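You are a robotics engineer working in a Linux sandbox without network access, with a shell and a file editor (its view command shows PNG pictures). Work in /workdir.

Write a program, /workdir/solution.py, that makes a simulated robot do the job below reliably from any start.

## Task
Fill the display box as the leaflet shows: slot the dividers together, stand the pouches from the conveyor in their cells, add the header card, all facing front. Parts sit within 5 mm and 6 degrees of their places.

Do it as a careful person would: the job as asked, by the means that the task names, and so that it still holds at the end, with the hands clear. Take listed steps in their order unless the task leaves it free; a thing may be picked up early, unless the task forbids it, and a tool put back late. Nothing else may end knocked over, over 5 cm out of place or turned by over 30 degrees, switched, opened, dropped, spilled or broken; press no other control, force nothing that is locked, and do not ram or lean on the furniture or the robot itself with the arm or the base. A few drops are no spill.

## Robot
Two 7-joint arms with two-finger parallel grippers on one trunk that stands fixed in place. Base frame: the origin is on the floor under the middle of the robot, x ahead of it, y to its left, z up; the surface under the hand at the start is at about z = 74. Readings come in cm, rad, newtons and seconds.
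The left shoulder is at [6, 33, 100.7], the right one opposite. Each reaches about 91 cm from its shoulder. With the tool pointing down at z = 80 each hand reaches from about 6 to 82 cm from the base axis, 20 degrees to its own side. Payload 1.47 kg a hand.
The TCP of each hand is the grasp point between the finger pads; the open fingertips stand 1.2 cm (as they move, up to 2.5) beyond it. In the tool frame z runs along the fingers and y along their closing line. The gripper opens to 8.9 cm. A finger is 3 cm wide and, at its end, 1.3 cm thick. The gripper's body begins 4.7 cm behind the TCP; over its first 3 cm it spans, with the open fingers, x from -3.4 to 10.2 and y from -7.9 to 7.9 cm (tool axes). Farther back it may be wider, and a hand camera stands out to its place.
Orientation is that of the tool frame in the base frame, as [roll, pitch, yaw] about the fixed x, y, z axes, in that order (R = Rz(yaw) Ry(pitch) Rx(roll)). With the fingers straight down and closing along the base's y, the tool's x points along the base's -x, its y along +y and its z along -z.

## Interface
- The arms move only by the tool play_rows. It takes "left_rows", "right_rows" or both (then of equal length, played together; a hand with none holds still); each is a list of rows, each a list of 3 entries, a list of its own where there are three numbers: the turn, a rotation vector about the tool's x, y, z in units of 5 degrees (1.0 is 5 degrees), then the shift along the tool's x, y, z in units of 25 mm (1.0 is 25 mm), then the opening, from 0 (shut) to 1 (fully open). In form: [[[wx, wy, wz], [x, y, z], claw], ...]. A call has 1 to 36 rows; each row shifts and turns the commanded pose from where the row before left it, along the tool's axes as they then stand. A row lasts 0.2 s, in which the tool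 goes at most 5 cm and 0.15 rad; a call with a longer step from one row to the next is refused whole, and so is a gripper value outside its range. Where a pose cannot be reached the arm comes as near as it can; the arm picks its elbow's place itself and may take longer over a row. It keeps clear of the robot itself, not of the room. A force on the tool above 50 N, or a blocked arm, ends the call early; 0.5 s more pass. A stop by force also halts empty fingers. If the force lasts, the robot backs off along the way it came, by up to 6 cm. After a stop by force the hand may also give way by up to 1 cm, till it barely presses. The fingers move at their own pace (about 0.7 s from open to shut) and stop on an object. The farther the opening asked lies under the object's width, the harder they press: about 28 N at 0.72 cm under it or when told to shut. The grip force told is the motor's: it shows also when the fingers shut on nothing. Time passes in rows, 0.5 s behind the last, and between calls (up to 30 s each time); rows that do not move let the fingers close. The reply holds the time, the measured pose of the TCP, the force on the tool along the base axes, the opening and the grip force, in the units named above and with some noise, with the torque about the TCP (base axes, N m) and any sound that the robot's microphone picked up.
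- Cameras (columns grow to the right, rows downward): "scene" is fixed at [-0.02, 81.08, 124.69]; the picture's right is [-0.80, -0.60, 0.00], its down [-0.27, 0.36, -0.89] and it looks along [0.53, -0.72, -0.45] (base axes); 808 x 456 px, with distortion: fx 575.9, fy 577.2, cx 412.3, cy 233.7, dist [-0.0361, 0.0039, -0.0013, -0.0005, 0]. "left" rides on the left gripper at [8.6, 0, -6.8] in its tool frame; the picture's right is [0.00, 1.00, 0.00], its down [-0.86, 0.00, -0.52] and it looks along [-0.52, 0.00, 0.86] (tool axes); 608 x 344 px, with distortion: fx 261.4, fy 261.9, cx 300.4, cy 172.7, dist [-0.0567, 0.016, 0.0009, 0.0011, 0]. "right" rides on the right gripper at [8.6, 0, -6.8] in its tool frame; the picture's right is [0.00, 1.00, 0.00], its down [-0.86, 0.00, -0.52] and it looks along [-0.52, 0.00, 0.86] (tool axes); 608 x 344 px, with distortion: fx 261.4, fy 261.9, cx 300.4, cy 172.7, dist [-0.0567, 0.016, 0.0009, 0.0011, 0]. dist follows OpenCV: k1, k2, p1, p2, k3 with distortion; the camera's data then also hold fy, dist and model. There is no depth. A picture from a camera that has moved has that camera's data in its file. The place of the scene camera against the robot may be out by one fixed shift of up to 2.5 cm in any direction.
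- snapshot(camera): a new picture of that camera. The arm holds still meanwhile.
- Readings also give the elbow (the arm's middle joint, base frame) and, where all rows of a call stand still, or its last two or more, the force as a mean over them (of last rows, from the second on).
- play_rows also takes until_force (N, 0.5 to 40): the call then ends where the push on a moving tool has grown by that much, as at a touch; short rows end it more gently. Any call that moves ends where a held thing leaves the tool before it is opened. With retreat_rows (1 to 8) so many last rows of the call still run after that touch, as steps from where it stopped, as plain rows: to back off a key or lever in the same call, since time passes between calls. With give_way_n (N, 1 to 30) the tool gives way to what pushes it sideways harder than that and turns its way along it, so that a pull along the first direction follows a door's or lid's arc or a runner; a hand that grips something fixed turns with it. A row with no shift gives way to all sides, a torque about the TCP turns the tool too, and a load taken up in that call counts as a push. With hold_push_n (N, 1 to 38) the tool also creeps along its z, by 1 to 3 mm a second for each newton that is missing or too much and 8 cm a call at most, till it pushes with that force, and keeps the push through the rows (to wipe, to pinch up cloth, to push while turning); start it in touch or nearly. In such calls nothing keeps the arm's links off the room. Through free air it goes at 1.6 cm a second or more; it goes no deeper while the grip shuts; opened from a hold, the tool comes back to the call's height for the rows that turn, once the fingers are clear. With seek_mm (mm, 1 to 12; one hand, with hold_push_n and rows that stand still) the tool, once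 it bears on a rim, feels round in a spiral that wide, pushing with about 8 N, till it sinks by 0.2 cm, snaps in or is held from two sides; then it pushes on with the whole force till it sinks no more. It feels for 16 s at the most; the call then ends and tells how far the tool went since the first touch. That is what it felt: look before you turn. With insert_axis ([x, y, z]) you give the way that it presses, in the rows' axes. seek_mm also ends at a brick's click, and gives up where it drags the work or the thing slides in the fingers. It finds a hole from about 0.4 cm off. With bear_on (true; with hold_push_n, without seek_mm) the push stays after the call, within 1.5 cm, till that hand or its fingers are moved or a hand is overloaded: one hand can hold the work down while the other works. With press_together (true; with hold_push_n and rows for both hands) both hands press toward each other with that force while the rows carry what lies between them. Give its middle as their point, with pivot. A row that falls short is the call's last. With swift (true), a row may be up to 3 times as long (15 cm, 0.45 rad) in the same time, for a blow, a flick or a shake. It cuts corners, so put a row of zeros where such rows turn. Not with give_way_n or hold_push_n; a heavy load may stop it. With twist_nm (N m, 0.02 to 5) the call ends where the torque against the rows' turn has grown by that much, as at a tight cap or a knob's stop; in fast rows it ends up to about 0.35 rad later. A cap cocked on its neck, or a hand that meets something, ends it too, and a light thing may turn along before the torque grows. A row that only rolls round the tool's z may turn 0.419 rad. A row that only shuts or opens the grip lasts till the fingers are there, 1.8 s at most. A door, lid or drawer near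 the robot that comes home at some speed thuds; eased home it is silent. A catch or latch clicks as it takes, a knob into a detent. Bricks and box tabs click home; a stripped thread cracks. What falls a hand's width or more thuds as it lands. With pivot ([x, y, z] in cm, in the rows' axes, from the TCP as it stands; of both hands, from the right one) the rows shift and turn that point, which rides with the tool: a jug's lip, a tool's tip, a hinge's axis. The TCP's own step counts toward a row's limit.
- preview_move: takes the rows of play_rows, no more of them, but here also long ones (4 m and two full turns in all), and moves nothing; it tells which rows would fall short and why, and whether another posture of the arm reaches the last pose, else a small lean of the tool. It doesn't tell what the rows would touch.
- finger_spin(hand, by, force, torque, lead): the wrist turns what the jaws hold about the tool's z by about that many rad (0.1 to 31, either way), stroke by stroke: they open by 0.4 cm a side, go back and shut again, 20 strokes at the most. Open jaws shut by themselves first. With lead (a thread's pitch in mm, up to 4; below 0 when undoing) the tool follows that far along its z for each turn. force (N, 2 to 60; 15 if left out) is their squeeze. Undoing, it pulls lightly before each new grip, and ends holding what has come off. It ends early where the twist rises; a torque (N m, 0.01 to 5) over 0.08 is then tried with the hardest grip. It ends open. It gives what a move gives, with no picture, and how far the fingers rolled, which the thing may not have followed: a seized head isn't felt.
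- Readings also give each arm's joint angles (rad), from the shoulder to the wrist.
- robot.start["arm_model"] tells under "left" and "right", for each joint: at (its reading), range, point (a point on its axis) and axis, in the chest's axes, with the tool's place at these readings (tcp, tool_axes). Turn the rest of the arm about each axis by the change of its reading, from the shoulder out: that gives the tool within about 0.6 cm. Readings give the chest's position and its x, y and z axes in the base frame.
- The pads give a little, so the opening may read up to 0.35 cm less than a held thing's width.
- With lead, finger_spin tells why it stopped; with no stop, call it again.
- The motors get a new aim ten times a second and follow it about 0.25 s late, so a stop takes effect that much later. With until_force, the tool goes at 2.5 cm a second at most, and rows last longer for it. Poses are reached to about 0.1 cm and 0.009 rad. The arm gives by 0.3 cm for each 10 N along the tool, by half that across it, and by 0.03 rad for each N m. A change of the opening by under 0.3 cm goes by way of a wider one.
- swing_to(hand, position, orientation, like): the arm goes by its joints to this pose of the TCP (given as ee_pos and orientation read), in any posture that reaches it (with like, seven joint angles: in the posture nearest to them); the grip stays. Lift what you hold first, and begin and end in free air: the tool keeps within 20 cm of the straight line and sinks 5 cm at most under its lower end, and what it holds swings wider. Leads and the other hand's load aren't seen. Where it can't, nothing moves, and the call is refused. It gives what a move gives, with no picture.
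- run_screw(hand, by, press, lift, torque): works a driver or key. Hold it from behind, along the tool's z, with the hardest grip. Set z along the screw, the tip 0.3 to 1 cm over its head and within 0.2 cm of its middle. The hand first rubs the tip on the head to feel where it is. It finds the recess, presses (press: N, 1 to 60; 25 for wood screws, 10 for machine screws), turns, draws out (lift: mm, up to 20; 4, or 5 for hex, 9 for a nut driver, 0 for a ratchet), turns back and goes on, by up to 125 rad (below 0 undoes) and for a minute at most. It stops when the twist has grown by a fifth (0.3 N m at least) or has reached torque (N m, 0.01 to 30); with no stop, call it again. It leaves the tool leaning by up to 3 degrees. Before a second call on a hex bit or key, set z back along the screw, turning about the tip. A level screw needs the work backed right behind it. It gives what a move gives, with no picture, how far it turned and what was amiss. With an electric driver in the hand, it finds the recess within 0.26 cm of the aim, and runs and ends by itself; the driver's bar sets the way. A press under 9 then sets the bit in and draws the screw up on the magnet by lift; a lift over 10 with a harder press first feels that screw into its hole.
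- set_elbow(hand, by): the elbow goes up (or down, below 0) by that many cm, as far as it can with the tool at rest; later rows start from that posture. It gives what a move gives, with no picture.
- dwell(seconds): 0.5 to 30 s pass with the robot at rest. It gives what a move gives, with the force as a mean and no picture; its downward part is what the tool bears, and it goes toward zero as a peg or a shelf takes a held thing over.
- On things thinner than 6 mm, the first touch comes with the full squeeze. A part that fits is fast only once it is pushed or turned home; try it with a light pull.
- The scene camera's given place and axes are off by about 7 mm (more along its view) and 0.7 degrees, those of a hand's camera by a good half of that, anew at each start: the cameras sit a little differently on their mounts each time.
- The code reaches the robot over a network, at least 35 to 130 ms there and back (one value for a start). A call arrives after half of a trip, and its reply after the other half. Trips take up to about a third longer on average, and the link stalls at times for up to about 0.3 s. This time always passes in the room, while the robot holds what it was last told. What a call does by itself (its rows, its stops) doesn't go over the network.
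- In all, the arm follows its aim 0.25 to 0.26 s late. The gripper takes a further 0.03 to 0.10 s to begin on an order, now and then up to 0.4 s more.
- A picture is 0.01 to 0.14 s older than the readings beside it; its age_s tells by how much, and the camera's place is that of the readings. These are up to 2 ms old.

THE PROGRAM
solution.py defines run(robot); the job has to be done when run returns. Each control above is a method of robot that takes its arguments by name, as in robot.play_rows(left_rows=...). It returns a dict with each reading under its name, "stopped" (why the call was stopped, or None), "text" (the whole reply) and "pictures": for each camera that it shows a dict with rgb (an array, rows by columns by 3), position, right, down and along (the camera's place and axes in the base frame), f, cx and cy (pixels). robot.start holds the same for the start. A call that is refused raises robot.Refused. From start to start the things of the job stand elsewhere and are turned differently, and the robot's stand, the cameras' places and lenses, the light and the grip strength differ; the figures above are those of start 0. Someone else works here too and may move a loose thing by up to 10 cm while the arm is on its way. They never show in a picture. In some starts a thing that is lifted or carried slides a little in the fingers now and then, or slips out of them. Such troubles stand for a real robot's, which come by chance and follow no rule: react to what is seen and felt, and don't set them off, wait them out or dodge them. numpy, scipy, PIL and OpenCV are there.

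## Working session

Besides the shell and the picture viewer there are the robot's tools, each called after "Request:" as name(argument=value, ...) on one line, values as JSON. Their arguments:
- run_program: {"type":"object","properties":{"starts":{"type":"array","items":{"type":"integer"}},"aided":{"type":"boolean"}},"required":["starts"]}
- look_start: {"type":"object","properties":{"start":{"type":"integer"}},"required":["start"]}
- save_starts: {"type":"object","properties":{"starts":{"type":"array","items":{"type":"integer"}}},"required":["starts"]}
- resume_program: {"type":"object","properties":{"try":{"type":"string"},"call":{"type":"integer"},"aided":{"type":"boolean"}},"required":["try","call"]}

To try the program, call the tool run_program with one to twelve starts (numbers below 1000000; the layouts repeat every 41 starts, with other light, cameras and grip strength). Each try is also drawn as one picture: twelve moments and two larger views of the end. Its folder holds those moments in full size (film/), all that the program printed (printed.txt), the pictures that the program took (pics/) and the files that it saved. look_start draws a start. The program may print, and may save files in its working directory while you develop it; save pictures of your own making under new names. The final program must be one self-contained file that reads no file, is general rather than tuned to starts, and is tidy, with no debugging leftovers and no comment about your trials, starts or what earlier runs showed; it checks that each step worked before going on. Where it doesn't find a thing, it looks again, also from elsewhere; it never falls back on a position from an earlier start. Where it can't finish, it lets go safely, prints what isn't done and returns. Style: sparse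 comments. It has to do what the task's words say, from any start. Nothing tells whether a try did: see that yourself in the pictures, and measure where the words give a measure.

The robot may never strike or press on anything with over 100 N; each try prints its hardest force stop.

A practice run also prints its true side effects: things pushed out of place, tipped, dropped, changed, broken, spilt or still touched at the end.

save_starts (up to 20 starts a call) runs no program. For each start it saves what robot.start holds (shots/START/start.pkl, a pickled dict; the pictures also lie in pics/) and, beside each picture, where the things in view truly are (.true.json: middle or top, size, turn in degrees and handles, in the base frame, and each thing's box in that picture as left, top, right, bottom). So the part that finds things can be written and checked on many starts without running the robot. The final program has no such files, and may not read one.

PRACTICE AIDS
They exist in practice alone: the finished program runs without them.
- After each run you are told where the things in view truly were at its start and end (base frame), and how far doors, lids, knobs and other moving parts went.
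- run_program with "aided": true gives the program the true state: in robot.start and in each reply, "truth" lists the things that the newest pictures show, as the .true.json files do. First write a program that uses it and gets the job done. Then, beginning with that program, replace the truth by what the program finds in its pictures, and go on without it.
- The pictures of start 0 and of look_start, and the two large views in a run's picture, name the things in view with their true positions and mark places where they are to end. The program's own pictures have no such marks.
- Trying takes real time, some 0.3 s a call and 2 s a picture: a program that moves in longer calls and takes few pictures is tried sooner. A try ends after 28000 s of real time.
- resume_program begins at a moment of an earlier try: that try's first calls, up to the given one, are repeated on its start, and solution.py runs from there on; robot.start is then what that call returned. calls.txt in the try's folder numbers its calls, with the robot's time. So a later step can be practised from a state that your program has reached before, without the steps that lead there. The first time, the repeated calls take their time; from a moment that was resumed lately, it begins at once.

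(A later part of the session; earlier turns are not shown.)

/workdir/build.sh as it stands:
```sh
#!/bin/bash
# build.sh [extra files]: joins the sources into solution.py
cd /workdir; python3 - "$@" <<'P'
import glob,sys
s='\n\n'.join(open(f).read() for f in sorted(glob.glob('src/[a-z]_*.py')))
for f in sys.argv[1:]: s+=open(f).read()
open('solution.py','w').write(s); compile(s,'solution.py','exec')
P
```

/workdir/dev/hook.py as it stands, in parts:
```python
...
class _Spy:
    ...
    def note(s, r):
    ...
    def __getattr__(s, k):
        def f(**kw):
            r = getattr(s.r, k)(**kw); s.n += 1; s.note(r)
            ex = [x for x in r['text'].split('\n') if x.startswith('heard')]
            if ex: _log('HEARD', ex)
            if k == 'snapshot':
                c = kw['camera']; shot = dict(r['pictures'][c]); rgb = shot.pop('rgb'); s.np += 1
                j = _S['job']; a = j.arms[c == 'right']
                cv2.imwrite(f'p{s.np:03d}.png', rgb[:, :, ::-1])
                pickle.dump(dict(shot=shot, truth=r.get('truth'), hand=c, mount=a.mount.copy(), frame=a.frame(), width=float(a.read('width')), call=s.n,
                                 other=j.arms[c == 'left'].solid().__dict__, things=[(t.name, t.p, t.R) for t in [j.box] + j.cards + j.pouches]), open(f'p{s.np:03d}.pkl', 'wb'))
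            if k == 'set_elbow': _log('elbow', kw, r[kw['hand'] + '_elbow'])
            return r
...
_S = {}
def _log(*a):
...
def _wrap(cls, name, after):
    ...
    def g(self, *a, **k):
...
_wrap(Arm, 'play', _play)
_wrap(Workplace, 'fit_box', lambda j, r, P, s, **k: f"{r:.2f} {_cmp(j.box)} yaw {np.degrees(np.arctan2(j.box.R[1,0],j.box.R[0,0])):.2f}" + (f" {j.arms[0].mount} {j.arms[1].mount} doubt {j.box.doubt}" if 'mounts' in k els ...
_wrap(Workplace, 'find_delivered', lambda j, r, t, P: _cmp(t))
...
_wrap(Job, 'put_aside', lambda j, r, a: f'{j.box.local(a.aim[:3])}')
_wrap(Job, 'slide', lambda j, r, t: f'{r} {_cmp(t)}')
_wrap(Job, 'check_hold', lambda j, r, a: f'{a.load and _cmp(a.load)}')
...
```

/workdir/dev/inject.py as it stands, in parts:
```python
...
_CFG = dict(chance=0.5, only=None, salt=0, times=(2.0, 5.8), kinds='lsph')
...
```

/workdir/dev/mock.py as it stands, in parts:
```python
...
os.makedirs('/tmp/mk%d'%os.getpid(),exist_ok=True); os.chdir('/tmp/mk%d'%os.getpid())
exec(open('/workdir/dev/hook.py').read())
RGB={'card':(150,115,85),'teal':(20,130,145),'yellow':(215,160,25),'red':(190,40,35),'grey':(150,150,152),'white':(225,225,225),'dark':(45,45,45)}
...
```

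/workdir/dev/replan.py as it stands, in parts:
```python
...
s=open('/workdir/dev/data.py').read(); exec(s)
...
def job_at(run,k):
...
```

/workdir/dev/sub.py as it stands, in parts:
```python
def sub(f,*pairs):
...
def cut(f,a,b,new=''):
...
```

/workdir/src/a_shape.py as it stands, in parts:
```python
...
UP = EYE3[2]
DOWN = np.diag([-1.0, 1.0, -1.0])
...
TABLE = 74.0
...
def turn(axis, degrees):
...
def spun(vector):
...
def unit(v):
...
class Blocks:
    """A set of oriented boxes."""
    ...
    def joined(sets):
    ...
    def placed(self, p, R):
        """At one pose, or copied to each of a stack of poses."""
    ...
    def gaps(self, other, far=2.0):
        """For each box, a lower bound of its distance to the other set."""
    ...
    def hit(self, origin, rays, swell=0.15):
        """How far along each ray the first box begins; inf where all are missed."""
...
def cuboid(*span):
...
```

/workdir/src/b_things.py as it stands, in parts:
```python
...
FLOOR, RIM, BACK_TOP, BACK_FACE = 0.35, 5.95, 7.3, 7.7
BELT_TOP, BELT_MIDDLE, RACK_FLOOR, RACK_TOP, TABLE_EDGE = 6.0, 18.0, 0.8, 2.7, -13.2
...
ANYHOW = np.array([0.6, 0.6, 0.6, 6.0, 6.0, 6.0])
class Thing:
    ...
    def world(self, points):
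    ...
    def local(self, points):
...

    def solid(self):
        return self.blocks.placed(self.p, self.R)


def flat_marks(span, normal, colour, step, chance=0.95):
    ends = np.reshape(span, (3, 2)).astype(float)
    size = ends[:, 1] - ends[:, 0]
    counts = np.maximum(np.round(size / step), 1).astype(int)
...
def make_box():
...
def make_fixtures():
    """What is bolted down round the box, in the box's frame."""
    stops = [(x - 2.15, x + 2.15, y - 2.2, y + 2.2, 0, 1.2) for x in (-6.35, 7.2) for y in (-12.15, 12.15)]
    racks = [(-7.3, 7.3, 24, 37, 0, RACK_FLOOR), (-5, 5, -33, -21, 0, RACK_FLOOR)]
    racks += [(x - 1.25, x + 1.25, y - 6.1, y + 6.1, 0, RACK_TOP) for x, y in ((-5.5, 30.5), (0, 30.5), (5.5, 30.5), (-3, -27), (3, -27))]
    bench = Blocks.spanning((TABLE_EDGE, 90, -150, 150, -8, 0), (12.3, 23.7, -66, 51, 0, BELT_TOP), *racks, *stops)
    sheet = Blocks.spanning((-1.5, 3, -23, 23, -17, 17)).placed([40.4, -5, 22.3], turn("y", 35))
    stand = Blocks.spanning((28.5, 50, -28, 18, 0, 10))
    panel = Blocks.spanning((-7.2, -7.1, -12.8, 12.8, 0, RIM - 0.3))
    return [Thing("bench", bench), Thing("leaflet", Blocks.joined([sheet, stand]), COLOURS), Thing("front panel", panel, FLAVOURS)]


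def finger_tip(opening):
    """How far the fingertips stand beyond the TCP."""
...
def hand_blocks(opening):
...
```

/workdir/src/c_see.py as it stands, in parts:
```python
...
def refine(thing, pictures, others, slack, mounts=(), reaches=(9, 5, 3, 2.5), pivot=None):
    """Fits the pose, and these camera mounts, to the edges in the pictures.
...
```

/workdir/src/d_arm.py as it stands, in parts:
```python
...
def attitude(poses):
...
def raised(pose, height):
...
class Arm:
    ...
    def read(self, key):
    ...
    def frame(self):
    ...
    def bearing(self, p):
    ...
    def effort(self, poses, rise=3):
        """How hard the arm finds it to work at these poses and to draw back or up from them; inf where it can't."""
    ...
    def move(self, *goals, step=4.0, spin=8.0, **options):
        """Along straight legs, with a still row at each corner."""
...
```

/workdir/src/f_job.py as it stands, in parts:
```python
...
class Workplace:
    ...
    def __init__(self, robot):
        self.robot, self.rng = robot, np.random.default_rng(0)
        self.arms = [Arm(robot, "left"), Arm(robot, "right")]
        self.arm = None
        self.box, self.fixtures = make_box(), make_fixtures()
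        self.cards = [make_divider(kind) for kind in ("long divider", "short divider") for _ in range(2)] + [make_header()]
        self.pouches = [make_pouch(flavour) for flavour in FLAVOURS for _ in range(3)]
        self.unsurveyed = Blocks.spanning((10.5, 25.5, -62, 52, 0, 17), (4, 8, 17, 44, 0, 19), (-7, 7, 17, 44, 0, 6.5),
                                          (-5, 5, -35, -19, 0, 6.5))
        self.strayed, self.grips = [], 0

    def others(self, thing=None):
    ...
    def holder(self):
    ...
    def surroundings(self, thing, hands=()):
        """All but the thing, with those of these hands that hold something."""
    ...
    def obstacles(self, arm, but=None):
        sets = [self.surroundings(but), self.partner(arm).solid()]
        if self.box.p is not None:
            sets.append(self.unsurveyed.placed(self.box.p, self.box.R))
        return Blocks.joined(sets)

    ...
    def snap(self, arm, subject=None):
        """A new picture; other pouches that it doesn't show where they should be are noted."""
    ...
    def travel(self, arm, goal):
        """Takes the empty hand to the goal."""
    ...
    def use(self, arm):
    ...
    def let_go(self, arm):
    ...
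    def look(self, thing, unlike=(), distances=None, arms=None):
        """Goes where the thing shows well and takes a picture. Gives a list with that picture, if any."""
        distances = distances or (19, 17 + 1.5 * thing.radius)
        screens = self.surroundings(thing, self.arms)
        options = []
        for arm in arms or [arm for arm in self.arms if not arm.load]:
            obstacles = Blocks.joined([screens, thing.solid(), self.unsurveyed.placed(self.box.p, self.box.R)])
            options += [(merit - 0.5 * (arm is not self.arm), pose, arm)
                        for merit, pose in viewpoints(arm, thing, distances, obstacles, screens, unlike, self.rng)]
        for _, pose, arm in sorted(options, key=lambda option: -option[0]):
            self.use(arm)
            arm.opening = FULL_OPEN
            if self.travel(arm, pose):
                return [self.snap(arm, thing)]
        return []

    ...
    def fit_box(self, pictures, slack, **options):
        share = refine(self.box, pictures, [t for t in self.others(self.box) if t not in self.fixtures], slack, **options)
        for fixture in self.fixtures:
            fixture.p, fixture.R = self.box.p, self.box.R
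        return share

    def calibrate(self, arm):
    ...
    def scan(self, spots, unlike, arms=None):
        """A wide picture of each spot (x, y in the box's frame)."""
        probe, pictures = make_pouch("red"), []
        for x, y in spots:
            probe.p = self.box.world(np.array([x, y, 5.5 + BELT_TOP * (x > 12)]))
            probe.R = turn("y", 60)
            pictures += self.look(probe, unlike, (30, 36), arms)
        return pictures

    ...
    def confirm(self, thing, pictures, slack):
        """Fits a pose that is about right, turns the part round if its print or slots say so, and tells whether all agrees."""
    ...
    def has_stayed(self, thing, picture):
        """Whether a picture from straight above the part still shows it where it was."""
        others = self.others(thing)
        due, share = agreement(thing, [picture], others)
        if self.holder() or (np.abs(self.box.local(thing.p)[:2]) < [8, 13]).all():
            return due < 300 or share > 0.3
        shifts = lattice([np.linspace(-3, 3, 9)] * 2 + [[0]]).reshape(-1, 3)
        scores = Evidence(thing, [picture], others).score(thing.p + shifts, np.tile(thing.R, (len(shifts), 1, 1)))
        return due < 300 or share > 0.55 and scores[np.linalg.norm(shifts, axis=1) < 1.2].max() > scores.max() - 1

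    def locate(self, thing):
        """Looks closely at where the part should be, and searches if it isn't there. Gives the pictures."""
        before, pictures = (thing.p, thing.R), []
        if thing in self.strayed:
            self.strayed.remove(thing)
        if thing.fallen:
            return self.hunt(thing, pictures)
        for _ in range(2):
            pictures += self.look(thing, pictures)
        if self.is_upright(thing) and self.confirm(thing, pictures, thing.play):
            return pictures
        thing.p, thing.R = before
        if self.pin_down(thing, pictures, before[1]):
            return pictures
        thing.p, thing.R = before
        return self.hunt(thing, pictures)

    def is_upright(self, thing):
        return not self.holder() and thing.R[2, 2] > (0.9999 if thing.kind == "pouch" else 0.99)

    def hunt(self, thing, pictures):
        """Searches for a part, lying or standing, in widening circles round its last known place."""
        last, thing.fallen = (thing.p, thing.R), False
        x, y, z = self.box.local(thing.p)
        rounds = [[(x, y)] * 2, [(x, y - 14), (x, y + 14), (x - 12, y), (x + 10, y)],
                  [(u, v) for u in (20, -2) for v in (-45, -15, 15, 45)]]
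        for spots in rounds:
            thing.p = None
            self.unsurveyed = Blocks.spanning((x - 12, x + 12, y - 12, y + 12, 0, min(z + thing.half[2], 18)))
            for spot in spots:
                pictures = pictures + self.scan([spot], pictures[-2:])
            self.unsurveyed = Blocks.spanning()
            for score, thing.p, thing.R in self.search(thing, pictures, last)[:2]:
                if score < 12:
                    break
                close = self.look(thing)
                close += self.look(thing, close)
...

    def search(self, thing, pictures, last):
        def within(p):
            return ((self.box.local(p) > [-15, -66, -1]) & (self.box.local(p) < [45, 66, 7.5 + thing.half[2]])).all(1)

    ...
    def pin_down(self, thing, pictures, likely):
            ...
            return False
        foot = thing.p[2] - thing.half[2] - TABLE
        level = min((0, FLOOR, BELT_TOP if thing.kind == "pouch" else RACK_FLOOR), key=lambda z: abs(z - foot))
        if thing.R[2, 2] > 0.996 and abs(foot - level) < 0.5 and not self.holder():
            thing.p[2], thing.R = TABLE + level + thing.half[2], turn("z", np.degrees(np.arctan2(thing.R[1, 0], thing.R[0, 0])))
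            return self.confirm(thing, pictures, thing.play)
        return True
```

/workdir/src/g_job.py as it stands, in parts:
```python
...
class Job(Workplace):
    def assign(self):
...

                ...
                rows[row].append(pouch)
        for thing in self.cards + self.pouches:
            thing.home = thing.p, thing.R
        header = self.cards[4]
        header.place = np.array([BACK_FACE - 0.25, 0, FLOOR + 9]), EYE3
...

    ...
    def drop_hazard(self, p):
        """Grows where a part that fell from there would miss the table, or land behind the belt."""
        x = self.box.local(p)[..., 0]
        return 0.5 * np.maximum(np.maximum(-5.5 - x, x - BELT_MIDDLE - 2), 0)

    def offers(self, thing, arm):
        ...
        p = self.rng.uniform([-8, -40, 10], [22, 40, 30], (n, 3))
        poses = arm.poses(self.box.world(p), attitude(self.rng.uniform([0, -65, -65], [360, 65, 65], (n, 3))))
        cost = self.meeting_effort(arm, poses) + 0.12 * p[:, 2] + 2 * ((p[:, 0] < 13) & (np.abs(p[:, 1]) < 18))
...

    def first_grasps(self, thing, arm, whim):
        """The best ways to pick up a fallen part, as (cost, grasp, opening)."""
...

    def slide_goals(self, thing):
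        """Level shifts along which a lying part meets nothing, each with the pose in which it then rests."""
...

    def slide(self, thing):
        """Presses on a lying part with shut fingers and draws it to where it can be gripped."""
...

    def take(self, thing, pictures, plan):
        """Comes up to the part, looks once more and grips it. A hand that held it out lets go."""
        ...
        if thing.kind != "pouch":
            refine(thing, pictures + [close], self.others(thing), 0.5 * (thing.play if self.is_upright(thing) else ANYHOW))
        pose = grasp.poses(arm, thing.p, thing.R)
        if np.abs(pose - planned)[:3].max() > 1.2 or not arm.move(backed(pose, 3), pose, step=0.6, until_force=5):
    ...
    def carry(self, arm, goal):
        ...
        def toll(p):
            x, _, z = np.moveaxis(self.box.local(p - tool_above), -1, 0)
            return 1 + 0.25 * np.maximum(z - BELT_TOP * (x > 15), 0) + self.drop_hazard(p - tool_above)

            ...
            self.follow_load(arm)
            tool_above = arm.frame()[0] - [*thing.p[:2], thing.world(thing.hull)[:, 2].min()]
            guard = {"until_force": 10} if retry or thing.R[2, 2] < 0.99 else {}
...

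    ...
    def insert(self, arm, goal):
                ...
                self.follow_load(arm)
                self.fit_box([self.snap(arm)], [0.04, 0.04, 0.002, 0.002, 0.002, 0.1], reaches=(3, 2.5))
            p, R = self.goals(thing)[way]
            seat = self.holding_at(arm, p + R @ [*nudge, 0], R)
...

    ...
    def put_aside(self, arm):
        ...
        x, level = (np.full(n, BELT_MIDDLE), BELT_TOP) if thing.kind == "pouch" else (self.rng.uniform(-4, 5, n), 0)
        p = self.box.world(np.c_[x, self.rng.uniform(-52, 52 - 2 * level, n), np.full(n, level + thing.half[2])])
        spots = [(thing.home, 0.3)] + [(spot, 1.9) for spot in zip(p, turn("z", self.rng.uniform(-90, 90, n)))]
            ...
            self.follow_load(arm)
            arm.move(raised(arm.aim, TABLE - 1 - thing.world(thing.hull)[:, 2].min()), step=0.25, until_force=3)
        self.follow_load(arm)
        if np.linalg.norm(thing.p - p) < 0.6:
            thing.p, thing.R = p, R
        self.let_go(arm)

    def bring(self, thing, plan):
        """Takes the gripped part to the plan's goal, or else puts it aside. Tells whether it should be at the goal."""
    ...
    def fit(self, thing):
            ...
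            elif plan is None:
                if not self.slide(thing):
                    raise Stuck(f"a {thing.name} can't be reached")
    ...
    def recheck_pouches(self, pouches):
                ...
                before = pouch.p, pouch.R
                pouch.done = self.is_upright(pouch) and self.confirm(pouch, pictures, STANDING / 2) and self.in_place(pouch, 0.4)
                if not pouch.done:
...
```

View /workdir/dev/v.png

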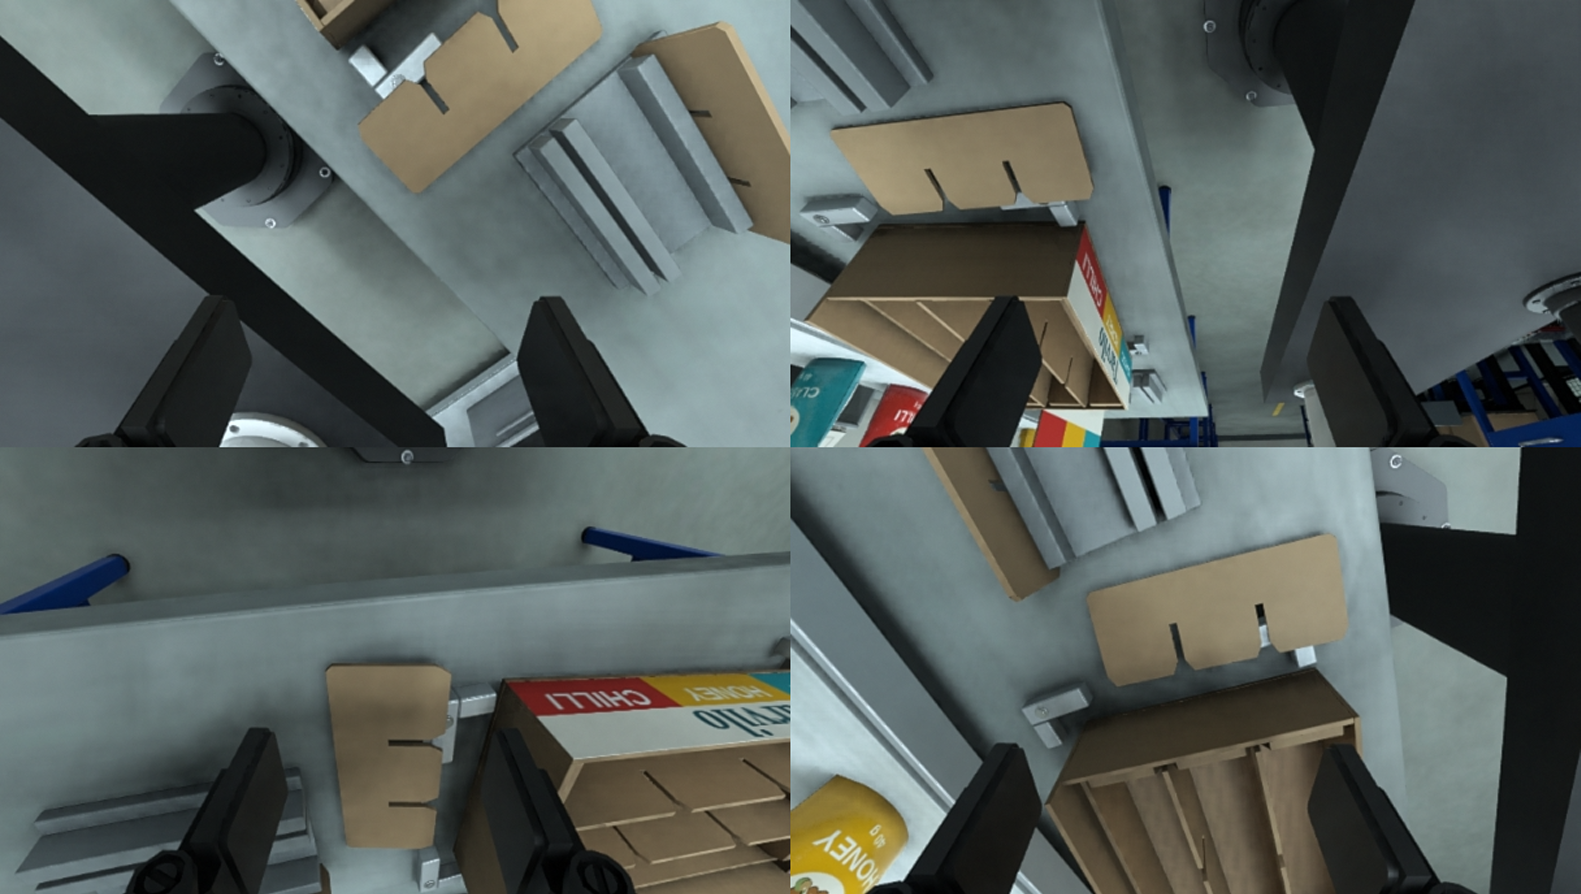

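```bash
cd /workdir; rm -rf old/src_ctx5; cp -r src old/src_ctx5; python3 - <<'P'
exec(open('/workdir/dev/sub.py').read())
sub('src/b_things.py',
('''    racks += [(x - 1.25, x + 1.25, y - 6.1, y + 6.1, 0, RACK_TOP) for x, y in ((-5.5, 30.5), (0, 30.5), (5.5, 30.5), (-3, -27), (3, -27))]
''','''    racks += [(x + 0.25 * s, x + 1.25 * s, y - 6.1, y + 6.1, 0, RACK_TOP)
              for x, y in ((-5.5, 30.5), (0, 30.5), (5.5, 30.5), (-3, -27), (3, -27)) for s in (-1, 1)]
'''),
('''    """What is bolted down round the box, in the box's frame."""''','''    """The bench, the leaflet on its stand and the box's printed front, in the frame of the box between its stops."""'''),
('''    def solid(self):
        return self.blocks.placed(self.p, self.R)
''','''    def solid(self):
        return self.blocks.placed(self.p, self.R)

    def foot(self):
        """The height of the lowest point over the table."""
        return self.world(self.hull)[:, 2].min() - TABLE
'''))
sub('src/f_job.py',
('''        self.box, self.fixtures = make_box(), make_fixtures()
''','''        self.box, self.fixtures = make_box(), make_fixtures()
        self.bench, _, self.panel = self.fixtures
'''),
('''            sets.append(self.unsurveyed.placed(self.box.p, self.box.R))''','''            sets.append(self.unsurveyed.placed(self.bench.p, self.bench.R))'''),
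('''self.unsurveyed.placed(self.box.p, self.box.R)])''','''self.unsurveyed.placed(self.bench.p, self.bench.R)])'''),
('''        share = refine(self.box, pictures, [t for t in self.others(self.box) if t not in self.fixtures], slack, **options)
        for fixture in self.fixtures:
            fixture.p, fixture.R = self.box.p, self.box.R
        return share
''','''        """Fits the box; what is in it goes along, and during the survey so does the bench. Gives the share of edges that agree."""
        parts = [t for t in self.others(self.box) if t not in self.fixtures]
        inside = [(t, self.box.local(t.p), self.box.R.T @ t.R) for t in parts if t.done]
        share = refine(self.box, pictures, parts, slack, **options)
        for thing, p, R in inside:
            thing.p, thing.R = self.box.world(p), self.box.R @ R
        for fixture in [self.panel] if self.grips else self.fixtures:
            fixture.p, fixture.R = self.box.p, self.box.R
        return share

    def track_box(self, arm):
        """The box has play between its stops, and a knock can lift it out of them."""
        pictures = [self.snap(arm)]
        if self.fit_box(pictures, [0.04, 0.04, 0.002, 0.002, 0.002, 0.1], reaches=(3, 2.5)) < 0.5:
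            pose = arm.aim
            for shift in ([0, 5, 5, 0, 0, 0], [0, -5, 5, 0, 0, 0]):
                arm.move(raised(pose, 3), pose + shift, until_force=8)
                pictures.append(self.snap(arm))
            arm.move(raised(pose, 3), until_force=8)
            self.fit_box(pictures, [1, 1, 0.3, 1.5, 1.5, 3], reaches=(30, 20, 14, 8, 4, 2.5))
'''),
('''            probe.p = self.box.world(np.array([x, y, 5.5''','''            probe.p = self.bench.world(np.array([x, y, 5.5'''),
('''(x, y in the box's frame)''','''(x, y in the bench's frame)'''),
('''        if self.holder() or (np.abs(self.box.local(thing.p)[:2]) < [8, 13]).all():
            return due < 300 or share > 0.3
''','''        if self.in_box(thing) or not self.is_standing(thing):
            return due < 300 or share > 0.4
'''),
('''        if self.is_upright(thing) and self.confirm(thing, pictures, thing.play):''','''        if self.is_standing(thing) and self.confirm(thing, pictures, thing.play):'''),
('''    def is_upright(self, thing):
        return not self.holder() and thing.R[2, 2] > (0.9999 if thing.kind == "pouch" else 0.99)
''','''    def in_box(self, thing):
        return (np.abs(self.box.local(thing.p)[:2]) < [8, 13]).all()

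    def level_under(self, thing):
        """The height of what an upright part would stand on there."""
        x, y, _ = self.bench.local(thing.p)
        racked = thing.kind != "pouch" and abs(x) < 7 and 20 < abs(y) < 38
        return FLOOR if self.in_box(thing) else BELT_TOP if abs(x - BELT_MIDDLE) < 6 else RACK_FLOOR if racked else 0

    def is_standing(self, thing):
        upright = thing.R[2, 2] > (0.9999 if thing.kind == "pouch" else 0.99)
        return upright and abs(thing.p[2] - thing.half[2] - TABLE - self.level_under(thing)) < 0.3 and not self.holder()
'''),
('''        x, y, z = self.box.local(thing.p)
        rounds''','''        x, y, z = self.bench.local(thing.p)
        rounds'''),
('''            return ((self.box.local(p) > [-15, -66, -1]) & (self.box.local(p) < [45, 66, 7.5 + thing.half[2]])).all(1)''',
 '''            return ((self.bench.local(p) > [-15, -66, -1]) & (self.bench.local(p) < [45, 66, 7.5 + thing.half[2]])).all(1)'''),
('''        foot = thing.p[2] - thing.half[2] - TABLE
        level = min((0, FLOOR, BELT_TOP if thing.kind == "pouch" else RACK_FLOOR), key=lambda z: abs(z - foot))
        if thing.R[2, 2] > 0.996 and abs(foot - level) < 0.5 and not self.holder():
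            thing.p[2], thing.R = TABLE + level + thing.half[2], turn("z", np.degrees(np.arctan2(thing.R[1, 0], thing.R[0, 0])))
            return self.confirm(thing, pictures, thing.play)
        return True
''','''        standing = TABLE + self.level_under(thing) + thing.half[2]
        if thing.R[2, 2] > 0.996 and abs(thing.p[2] - standing) < 0.5 and not self.holder():
            thing.p[2], thing.R = standing, turn("z", np.degrees(np.arctan2(thing.R[1, 0], thing.R[0, 0])))
            return self.confirm(thing, pictures, thing.play)
        borne = self.holder() or thing.blocks.room(thing.p - 0.5 * UP, thing.R, self.surroundings(thing))[0] < 0.1
        return bool(borne) and thing.blocks.room(thing.p, thing.R, self.bench.solid())[0] > -0.8
'''))
cut('src/g_job.py','    def slide_goals(','    def take(','''    def shoves(self, thing):
        """Level shifts by which a push on an edge could move a lying part: (the edge's middle, the shift, its pose then)."""
        fixed = self.surroundings(thing)
        flat = Rot.align_vectors([np.sign(thing.R[2, 0]) * UP], [thing.R[:, 0]])[0].as_matrix() @ thing.R
        for axis, sign, veer in itertools.product((1, 2), (-1, 1), (0, -14, 14)):
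            outward = sign * thing.R[:, axis]
            if abs(outward[2]) > 0.7:
                continue
            shifts = np.arange(0, 18.1, 0.5)[:, None] * (turn("z", veer) @ unit(outward * [-1, -1, 0]))
            room = thing.blocks.room(thing.p + 0.3 * UP + shifts, thing.R, fixed)
            free = np.minimum.accumulate(room) > np.clip(room[0] - 0.15, -0.4, 0.05)
            fall = fixed.hit(thing.p + 0.3 * UP + shifts, -UP, 0)
            free &= (fall < 7) & (self.bench.local(thing.p + shifts)[:, 0] > TABLE_EDGE + 3.5)
            for k in np.flatnonzero(free)[:2:-4]:
                rest = thing.p + shifts[k] + (0.3 + thing.half[0] - fall[k]) * UP
                lies_flat = thing.kind != "pouch" and thing.blocks.room(rest + 0.2 * UP, flat, fixed)[0] > 0.1
                yield thing.p + thing.half[axis] * outward, shifts[k], (rest, flat) if lies_flat else (thing.p + shifts[k], thing.R)

    def stroke(self, thing, edge, shift):
        """The best way to make that push with shut fingers: (cost, arm, first pose, last pose)."""
        fixed, way = self.surroundings(thing), unit(shift)
        aside, hand = np.cross(UP, way), hand_blocks(0)
        options = []
        for yaw, forward, lean, offset in itertools.product((0, 90, 180, 270), (0, 20), (0, -15, 15), (0, -0.9, 0.9)):
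            R = spun(forward * aside) @ spun(lean * way) @ np.array([way, aside, UP]).T @ turn("z", yaw) @ DOWN
            tip = cuboid(-1.5, 1.5, -1.3, 1.3, finger_tip(0), finger_tip(0)) @ R.T
            p = edge + offset * aside - tip.mean(0) - (0.7 + ((tip - tip.mean(0)) @ way).max()) * way
            floor = edge[2] + 0.5 - fixed.hit(p + tip + 0.5 * UP, -UP, 0).min()
            p[2] = max(floor, edge[2] - 1.1) - tip[:, 2].min()
            track = p + np.linspace(0, 1, 8)[:, None] * (shift + 0.7 * way)
            bites = hand.room(p + 1.2 * way + 0.12 * UP, R, thing.solid())[0] < 0
            if bites and hand.room(track + 0.45 * UP, R, fixed).min() > 0.4:
                room = min(hand.room(track, R, Blocks.joined(t.solid() for t in self.others(thing) if t is not self.bench)).min(), 1.5)
                cost = 0.05 * (forward + 2 * abs(lean)) + abs(offset) + 3 * (1.5 - room) if room > 0.6 else np.inf
                for arm in self.arms:
                    poses = arm.poses(track, np.tile(R, (len(track), 1, 1)), arm.bearing(track[4]) + 180)
                    options.append((cost + arm.effort(poses).max(), arm, poses[0], poses[-1]))
        return min(options, key=lambda option: option[0], default=(np.inf,))

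    def shove(self, thing):
        """Pushes a lying part to where it can be gripped, or at least into the open."""
        here, options = (thing.p, thing.R), []
        tall = Blocks.joined(t.solid() for t in self.others(thing) if t is not self.bench)
        for edge, shift, there in list(self.shoves(thing)):
            cost, *stroke = self.stroke(thing, edge, shift)
            if np.isfinite(cost):
                thing.p, thing.R = there
                grips = [way[0] for arm in self.arms for way in self.first_grasps(thing, arm, 0)]
                cost += min(grips) - 2 * np.log(len(grips)) if grips else 30 - 2 * thing.solid().gaps(tall, 6).min() + 4 * self.rng.random()
                options.append((cost + 0.1 * np.linalg.norm(shift), *stroke, there))
                thing.p, thing.R = here
        for _, arm, first, last, there in sorted(options, key=lambda option: option[0])[:3]:
            self.use(arm)
            arm.opening = 0
            if self.travel(arm, raised(first, 4)):
                arm.move(raised(first, 0.8), step=0.6, until_force=3)
                arm.move(raised(first, -0.15), step=0.08, until_force=2)
                if arm.aim[2] < first[2] + 0.3:
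                    arm.move(np.r_[last[:2], arm.aim[2], last[3:]], step=0.4, until_force=7)
                    thing.p, thing.R = there
                arm.move(arm.aim + 0.4 * unit(first - last), raised(arm.aim + 0.4 * unit(first - last), 4.5), step=1)
                return True
        return False

''')
sub('src/g_job.py',
('''        x = self.box.local(p)[..., 0]
        return 0.5''','''        x = self.bench.local(p)[..., 0]
        return 0.5'''),
('''        poses = arm.poses(self.box.world(p), attitude(self.rng''','''        poses = arm.poses(self.bench.world(p), attitude(self.rng'''),
('''0.5 * (thing.play if self.is_upright(thing) else ANYHOW))
''','''0.5 * (thing.play if self.is_standing(thing) else ANYHOW))
        if self.is_standing(thing) and not self.in_box(thing):
            thing.home = thing.p, thing.R
'''),
('''np.moveaxis(self.box.local(p - tool_above), -1, 0)''','''np.moveaxis(self.bench.local(p - tool_above), -1, 0)'''),
('''[*thing.p[:2], thing.world(thing.hull)[:, 2].min()]''','''[*thing.p[:2], TABLE + thing.foot()]'''),
('''                self.fit_box([self.snap(arm)], [0.04, 0.04, 0.002, 0.002, 0.002, 0.1], reaches=(3, 2.5))
''','''                self.track_box(arm)
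'''),
('''        p = self.box.world(np.c_[x,''','''        p = self.bench.world(np.c_[x,'''),
('''raised(arm.aim, TABLE - 1 - thing.world(thing.hull)[:, 2].min())''','''raised(arm.aim, -1 - thing.foot())'''),
('''        if np.linalg.norm(thing.p - p) < 0.6:
            thing.p, thing.R = p, R
        self.let_go(arm)''','''        if np.linalg.norm(thing.p - p) < 0.6:
            thing.p, thing.R = p, R
        else:
            thing.fallen = True
        self.let_go(arm)'''),
('if not self.slide(thing):','if not self.shove(thing):'),
('pouch.done = self.is_upright(pouch) and','pouch.done = self.is_standing(pouch) and'),
('''        for thing in self.cards + self.pouches:
            thing.home = thing.p, thing.R
''','''        for thing in self.cards + self.pouches:
            thing.home = thing.p, thing.R
'''))
sub('dev/hook.py',
("_wrap(Job, 'slide',","_wrap(Job, 'shove',"),
('''            r = getattr(s.r, k)(**kw); s.n += 1; s.note(r)
''','''            if s.n > _S.get('limit', 1500): raise RuntimeError('call limit')
            r = getattr(s.r, k)(**kw); s.n += 1; s.note(r)
            for u in s.truth:
                if u['name'] == 'display box':
                    b = np.r_[u['centre'], u['yaw'] / 4, u['tilt'] / 4]; b0 = _S.setdefault('box0', b)
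                    if np.abs(b - b0).max() > .45: _S['box0'] = b; _log('BOX MOVED', (b - b0).round(1))
'''),
("""if 'mounts' in k else '') if len(P) > 1 else None)""","""if 'mounts' in k else '') if len(P) > 1 or r < .65 else None)
_wrap(Workplace, 'track_box', lambda j, r, a: None)"""))
P
grep -n "is_upright\|slide" src/*.py dev/inject.py dev/stage.py; cat dev/replan.py dev/data.py; ./build.sh dev/hook.py
```

```text
# replan.py run pic index [x y z yaw tiltaxis...]: plans from the believed state saved with a picture
s=open('/workdir/dev/data.py').read(); exec(s)
class R_:
    start=pickle.load(open(f"/workdir/shots/{int(run_dir(sys.argv[1]).split('start')[1])%41}/start.pkl",'rb'))
def job_at(run,k):
    j=Job(R_); W,F=world_of(run_pic(run,17).d); j.box,j.fixtures,j.cards,j.pouches=W[0],F,W[1:6],W[6:]; j.unsurveyed=Blocks.spanning(); j.assign()
    for t,(n,p,R) in zip(W,run_pic(run,k).d['things']): t.p,t.R=p,R
    return j,W
def show_plan(j,t,r): print(r and (r.put.__name__,round(r.cost,1), r.arm.name, r.grasp.width, r.grasp.poses(r.arm, t.p, t.R)[3:].round(), r.grasp.poses(r.arm, *r.goal).round(), r.grasp.p))
if sys.argv[0].endswith('replan.py'):
    j,W=job_at(sys.argv[1],int(sys.argv[2])); t=W[int(sys.argv[3])]; print(t.name,j.box.local(t.p),t.R[:,2])
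    for flip in (0,180):
        t.R=t.R@turn('y',flip); t0=time.time(); show_plan(j,t,j.direct_plan(t,0)); show_plan(j,t,j.relay_plan(t,0)); print([len(j.first_grasps(t,a,0)) for a in j.arms],time.time()-t0)
exec(open('/workdir/dev/lib.py').read())
import functools
@functools.lru_cache(None)
def run_dir(run): return glob.glob(f'/workdir/runs/{run}*')[0]
def npics(run): return len(glob.glob(run_dir(run)+'/p[0-9]*.pkl'))
def true_world(p):
    """believed things, moved to the truth where the truth lists them"""
    W,F=world_of(p.d); T=p.d['truth'] or []
    for t in W: t.true=False
    for t in W[6:]:
        if t.p is None: continue
        c=[u for u in T if u['name']=='mini pouch' and np.linalg.norm(t.p-u['centre'])<1.2 and u['tilt']==0 and abs(t.p[2]-u['centre'][2])<.3]
        if c: t.p=np.array(c[0]['centre'])-[0,0,.05*(c[0]['centre'][2]==79.9)]; t.R=turn('z',c[0]['yaw']+90); t.true=True
    return W,F
def aimed(p,W):
    """pouches near the picture's middle, with the cosine of the view to their face"""
    eye=p.frame()[0]; out=[]
    for t in W[6:]:
        if t.true and p.holds(p.project(t.world(t.hull)),2).all() and np.linalg.norm(eye-t.p)<40: out.append(t)
    return out
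```

```bash
cd /workdir; cat dev/lib.py | head -40; sed -i 's/j.box,j.fixtures,j.cards,j.pouches=W\[0\],F,W\[1:6\],W\[6:\];/j.box,j.fixtures,j.cards,j.pouches=W[0],F,W[1:6],W[6:]; j.bench,_,j.panel=F;/' dev/replan.py
cat > dev/t13.py <<'P'
import sys; sys.argv=['x','020_start16']
exec(open('/workdir/dev/replan.py').read())
j,W=job_at('020_start16',31)
def fake(t,label):
    def travel(arm,pose): print('   ',arm.name,'first',j.bench.local(pose[:3]).round(1)-[0,0,4],pose[3:].round()); arm.aim=pose; return True
    j.travel=travel; j.use=lambda a:None
    for a in j.arms: a.move=(lambda a:lambda *g,**k:setattr(a,'aim',g[-1]))(a)
    for n in range(3):
        t0=time.time(); g=sum(len(j.first_grasps(t,a,0)) for a in j.arms); print(label,j.bench.local(t.p).round(1),'tilt %.0f'%np.degrees(np.arccos(abs(t.R[2,0]))),'grasps',g)
        if g: break
        r=j.shove(t); print('    ',r,'%.1fs'%(time.time()-t0))
        if not r: break
def put(t,x,y,z,yaw,roll): t.p=j.bench.world(np.array([x,y,z])); t.R=turn('z',yaw)@turn('y',roll)
S=W[3]; L=W[2]; H=W[5]; P=W[6]
for t,spec in [(S,(.4,-16.7,.8,90,-104)),(S,(3,-17,.8,90,-104)),(S,(0,-14.6,2.6,90,25)),(S,(9,-27,.15,0,90)),(S,(9,-19,.15,20,90)),(S,(10.5,0,2.4,0,30)),(L,(0,19,.15,90,90)),(L,(0,16.7,.8,90,104)),(L,(0,15,2.6,90,-25)),(L,(10.3,20,2.4,0,30)),(P,(0,-17,1.7,0,99)),(P,(10,-20,1.7,90,99))]:
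    old=t.p,t.R; put(t,*spec); fake(t,t.name); t.p,t.R=old
P
python3 dev/t13.py
```

```text
import os
os.environ['OMP_NUM_THREADS']='1'; os.environ['OPENBLAS_NUM_THREADS']='1'
import pickle,glob,json,time,sys
exec(''.join(open(f).read()+'\n\n' for f in sorted(glob.glob('/workdir/src/[a-z]_*.py'))))
np.set_printoptions(precision=2,suppress=True,linewidth=170)
def tool_of(shot):
    A=np.array([shot['right'],shot['down'],shot['along']]).T
    C=np.array([[0,1,0],[-.857,0,-.515],[-.515,0,.857]]).T
    R=A@C.T; return np.array(shot['position'])-R@[8.6,0,-6.8],R
def pic_of(shot,mount,opening=8.9):
    p=Picture(shot,mount,finger_blocks(opening).placed(*tool_of(shot))); p.rgb=shot['rgb']; return p
def load_pic(f,mount,opening=8.9): return pic_of(list(pickle.load(open(f,'rb'))['pictures'].values())[0],mount,opening)
def truth_at(s):
    th={}
    for c in ['scene','left','right']:
        for t in json.load(open(f'/workdir/shots/{s}/pics/000_{c}.true.json'))['things']: th[(t['name'],tuple(t['centre']))]=t
    return list(th.values())
def yaw_of(R): return np.degrees(np.arctan2(R[1,0],R[0,0]))
def draw(pic,things,others=(),scale=2):
    im=cv2.resize(np.clip(pic.image[:,:,::-1],0,255).astype(np.uint8),None,fx=scale,fy=scale,interpolation=cv2.INTER_CUBIC)
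    for t in things:
        if t.p is None: continue
        l,n,tg,f=edge_matches(t,pic,[o for o in others if o is not t and o.p is not None],2.5)
        for u,ok in zip(pic.project(t.world(l)),f): cv2.circle(im,tuple(((u+.5)*scale).astype(int).tolist()),1,(0,255,0) if ok else (255,0,255),-1)
    return im
def world_of(d):
    W=[make_box()]+[make_divider(k) for k in ("long divider","short divider") for _ in range(2)]+[make_header()]+[make_pouch(f) for f in FLAVOURS for _ in range(3)]
    for t,(n,p,R) in zip(W,d['things']): t.p,t.R=p,R
    F=make_fixtures()
    for f in F: f.p,f.R=W[0].p,W[0].R
    return W,F
def run_pic(run,k,mount=None):
    run=glob.glob(f'/workdir/runs/{run}*')[0]; d=pickle.load(open(f'{run}/p{k:03d}.pkl','rb'))
    shot=dict(d['shot'],rgb=cv2.imread(f'{run}/p{k:03d}.png')[:,:,::-1].copy())
    p=Picture(shot,d['mount'] if mount is None else mount[d['hand']],Blocks.joined([finger_blocks(d['width']).placed(*d['frame']),Blocks(**d['other'])])); p.d=d
    return p
short divider [  0.4 -16.7   0.8] tilt 14 grasps 0
    left first [  8.2 -15.8   4.1] [90. -0. 20.]
     True 8.9s
short divider [ -9.6 -16.7   0.8] tilt 14 grasps 27
short divider [  3.  -17.    0.8] tilt 14 grasps 0
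    left first [ -5.9 -17.    2.5] [-0.  0.  0.]
     True 3.4s
short divider [  5.  -17.    0.8] tilt 14 grasps 0
     False 1.5s
short divider [ -0.  -14.6   2.6] tilt 65 grasps 0
    right first [  8.7 -15.5   4. ] [270.   0.   0.]
     True 8.8s
short divider [ -7.5 -14.6   2.6] tilt 65 grasps 116
short divider [  9.  -27.    0.2] tilt 0 grasps 0
    right first [  9.  -36.    2.5] [90.  0.  0.]
     True 3.5s
short divider [  9.  -23.5   0.1] tilt 0 grasps 0
    right first [  8.7 -32.6   2.5] [104.   0.   0.]
     True 2.2s
short divider [  8.5 -21.6   0.1] tilt 0 grasps 0
     False 1.8s
short divider [  9.  -19.    0.2] tilt 0 grasps 0
     False 0.5s
short divider [10.5 -0.   2.4] tilt 60 grasps 0
     False 1.4s
long divider [-0.  19.   0.2] tilt 0 grasps 16
long divider [-0.  16.7  0.8] tilt 14 grasps 6
long divider [-0.  15.   2.6] tilt 65 grasps 104
long divider [10.3 20.   2.4] tilt 60 grasps 0
     False 0.6s
teal pouch [ -0.  -17.    1.7] tilt 9 grasps 0
     False 0.3s
teal pouch [ 10.  -20.    1.7] tilt 9 grasps 0
     False 0.2s
```

```bash
cd /workdir; cat > dev/cfg.py <<'P'
_CFG.update(chance=1, only=[0,1,2,3], salt=1, times=(2.0, 6.5), kinds='s'); _S['limit'] = 420
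P
./build.sh dev/hook.py dev/inject.py dev/cfg.py
```

```text
(no output)
```

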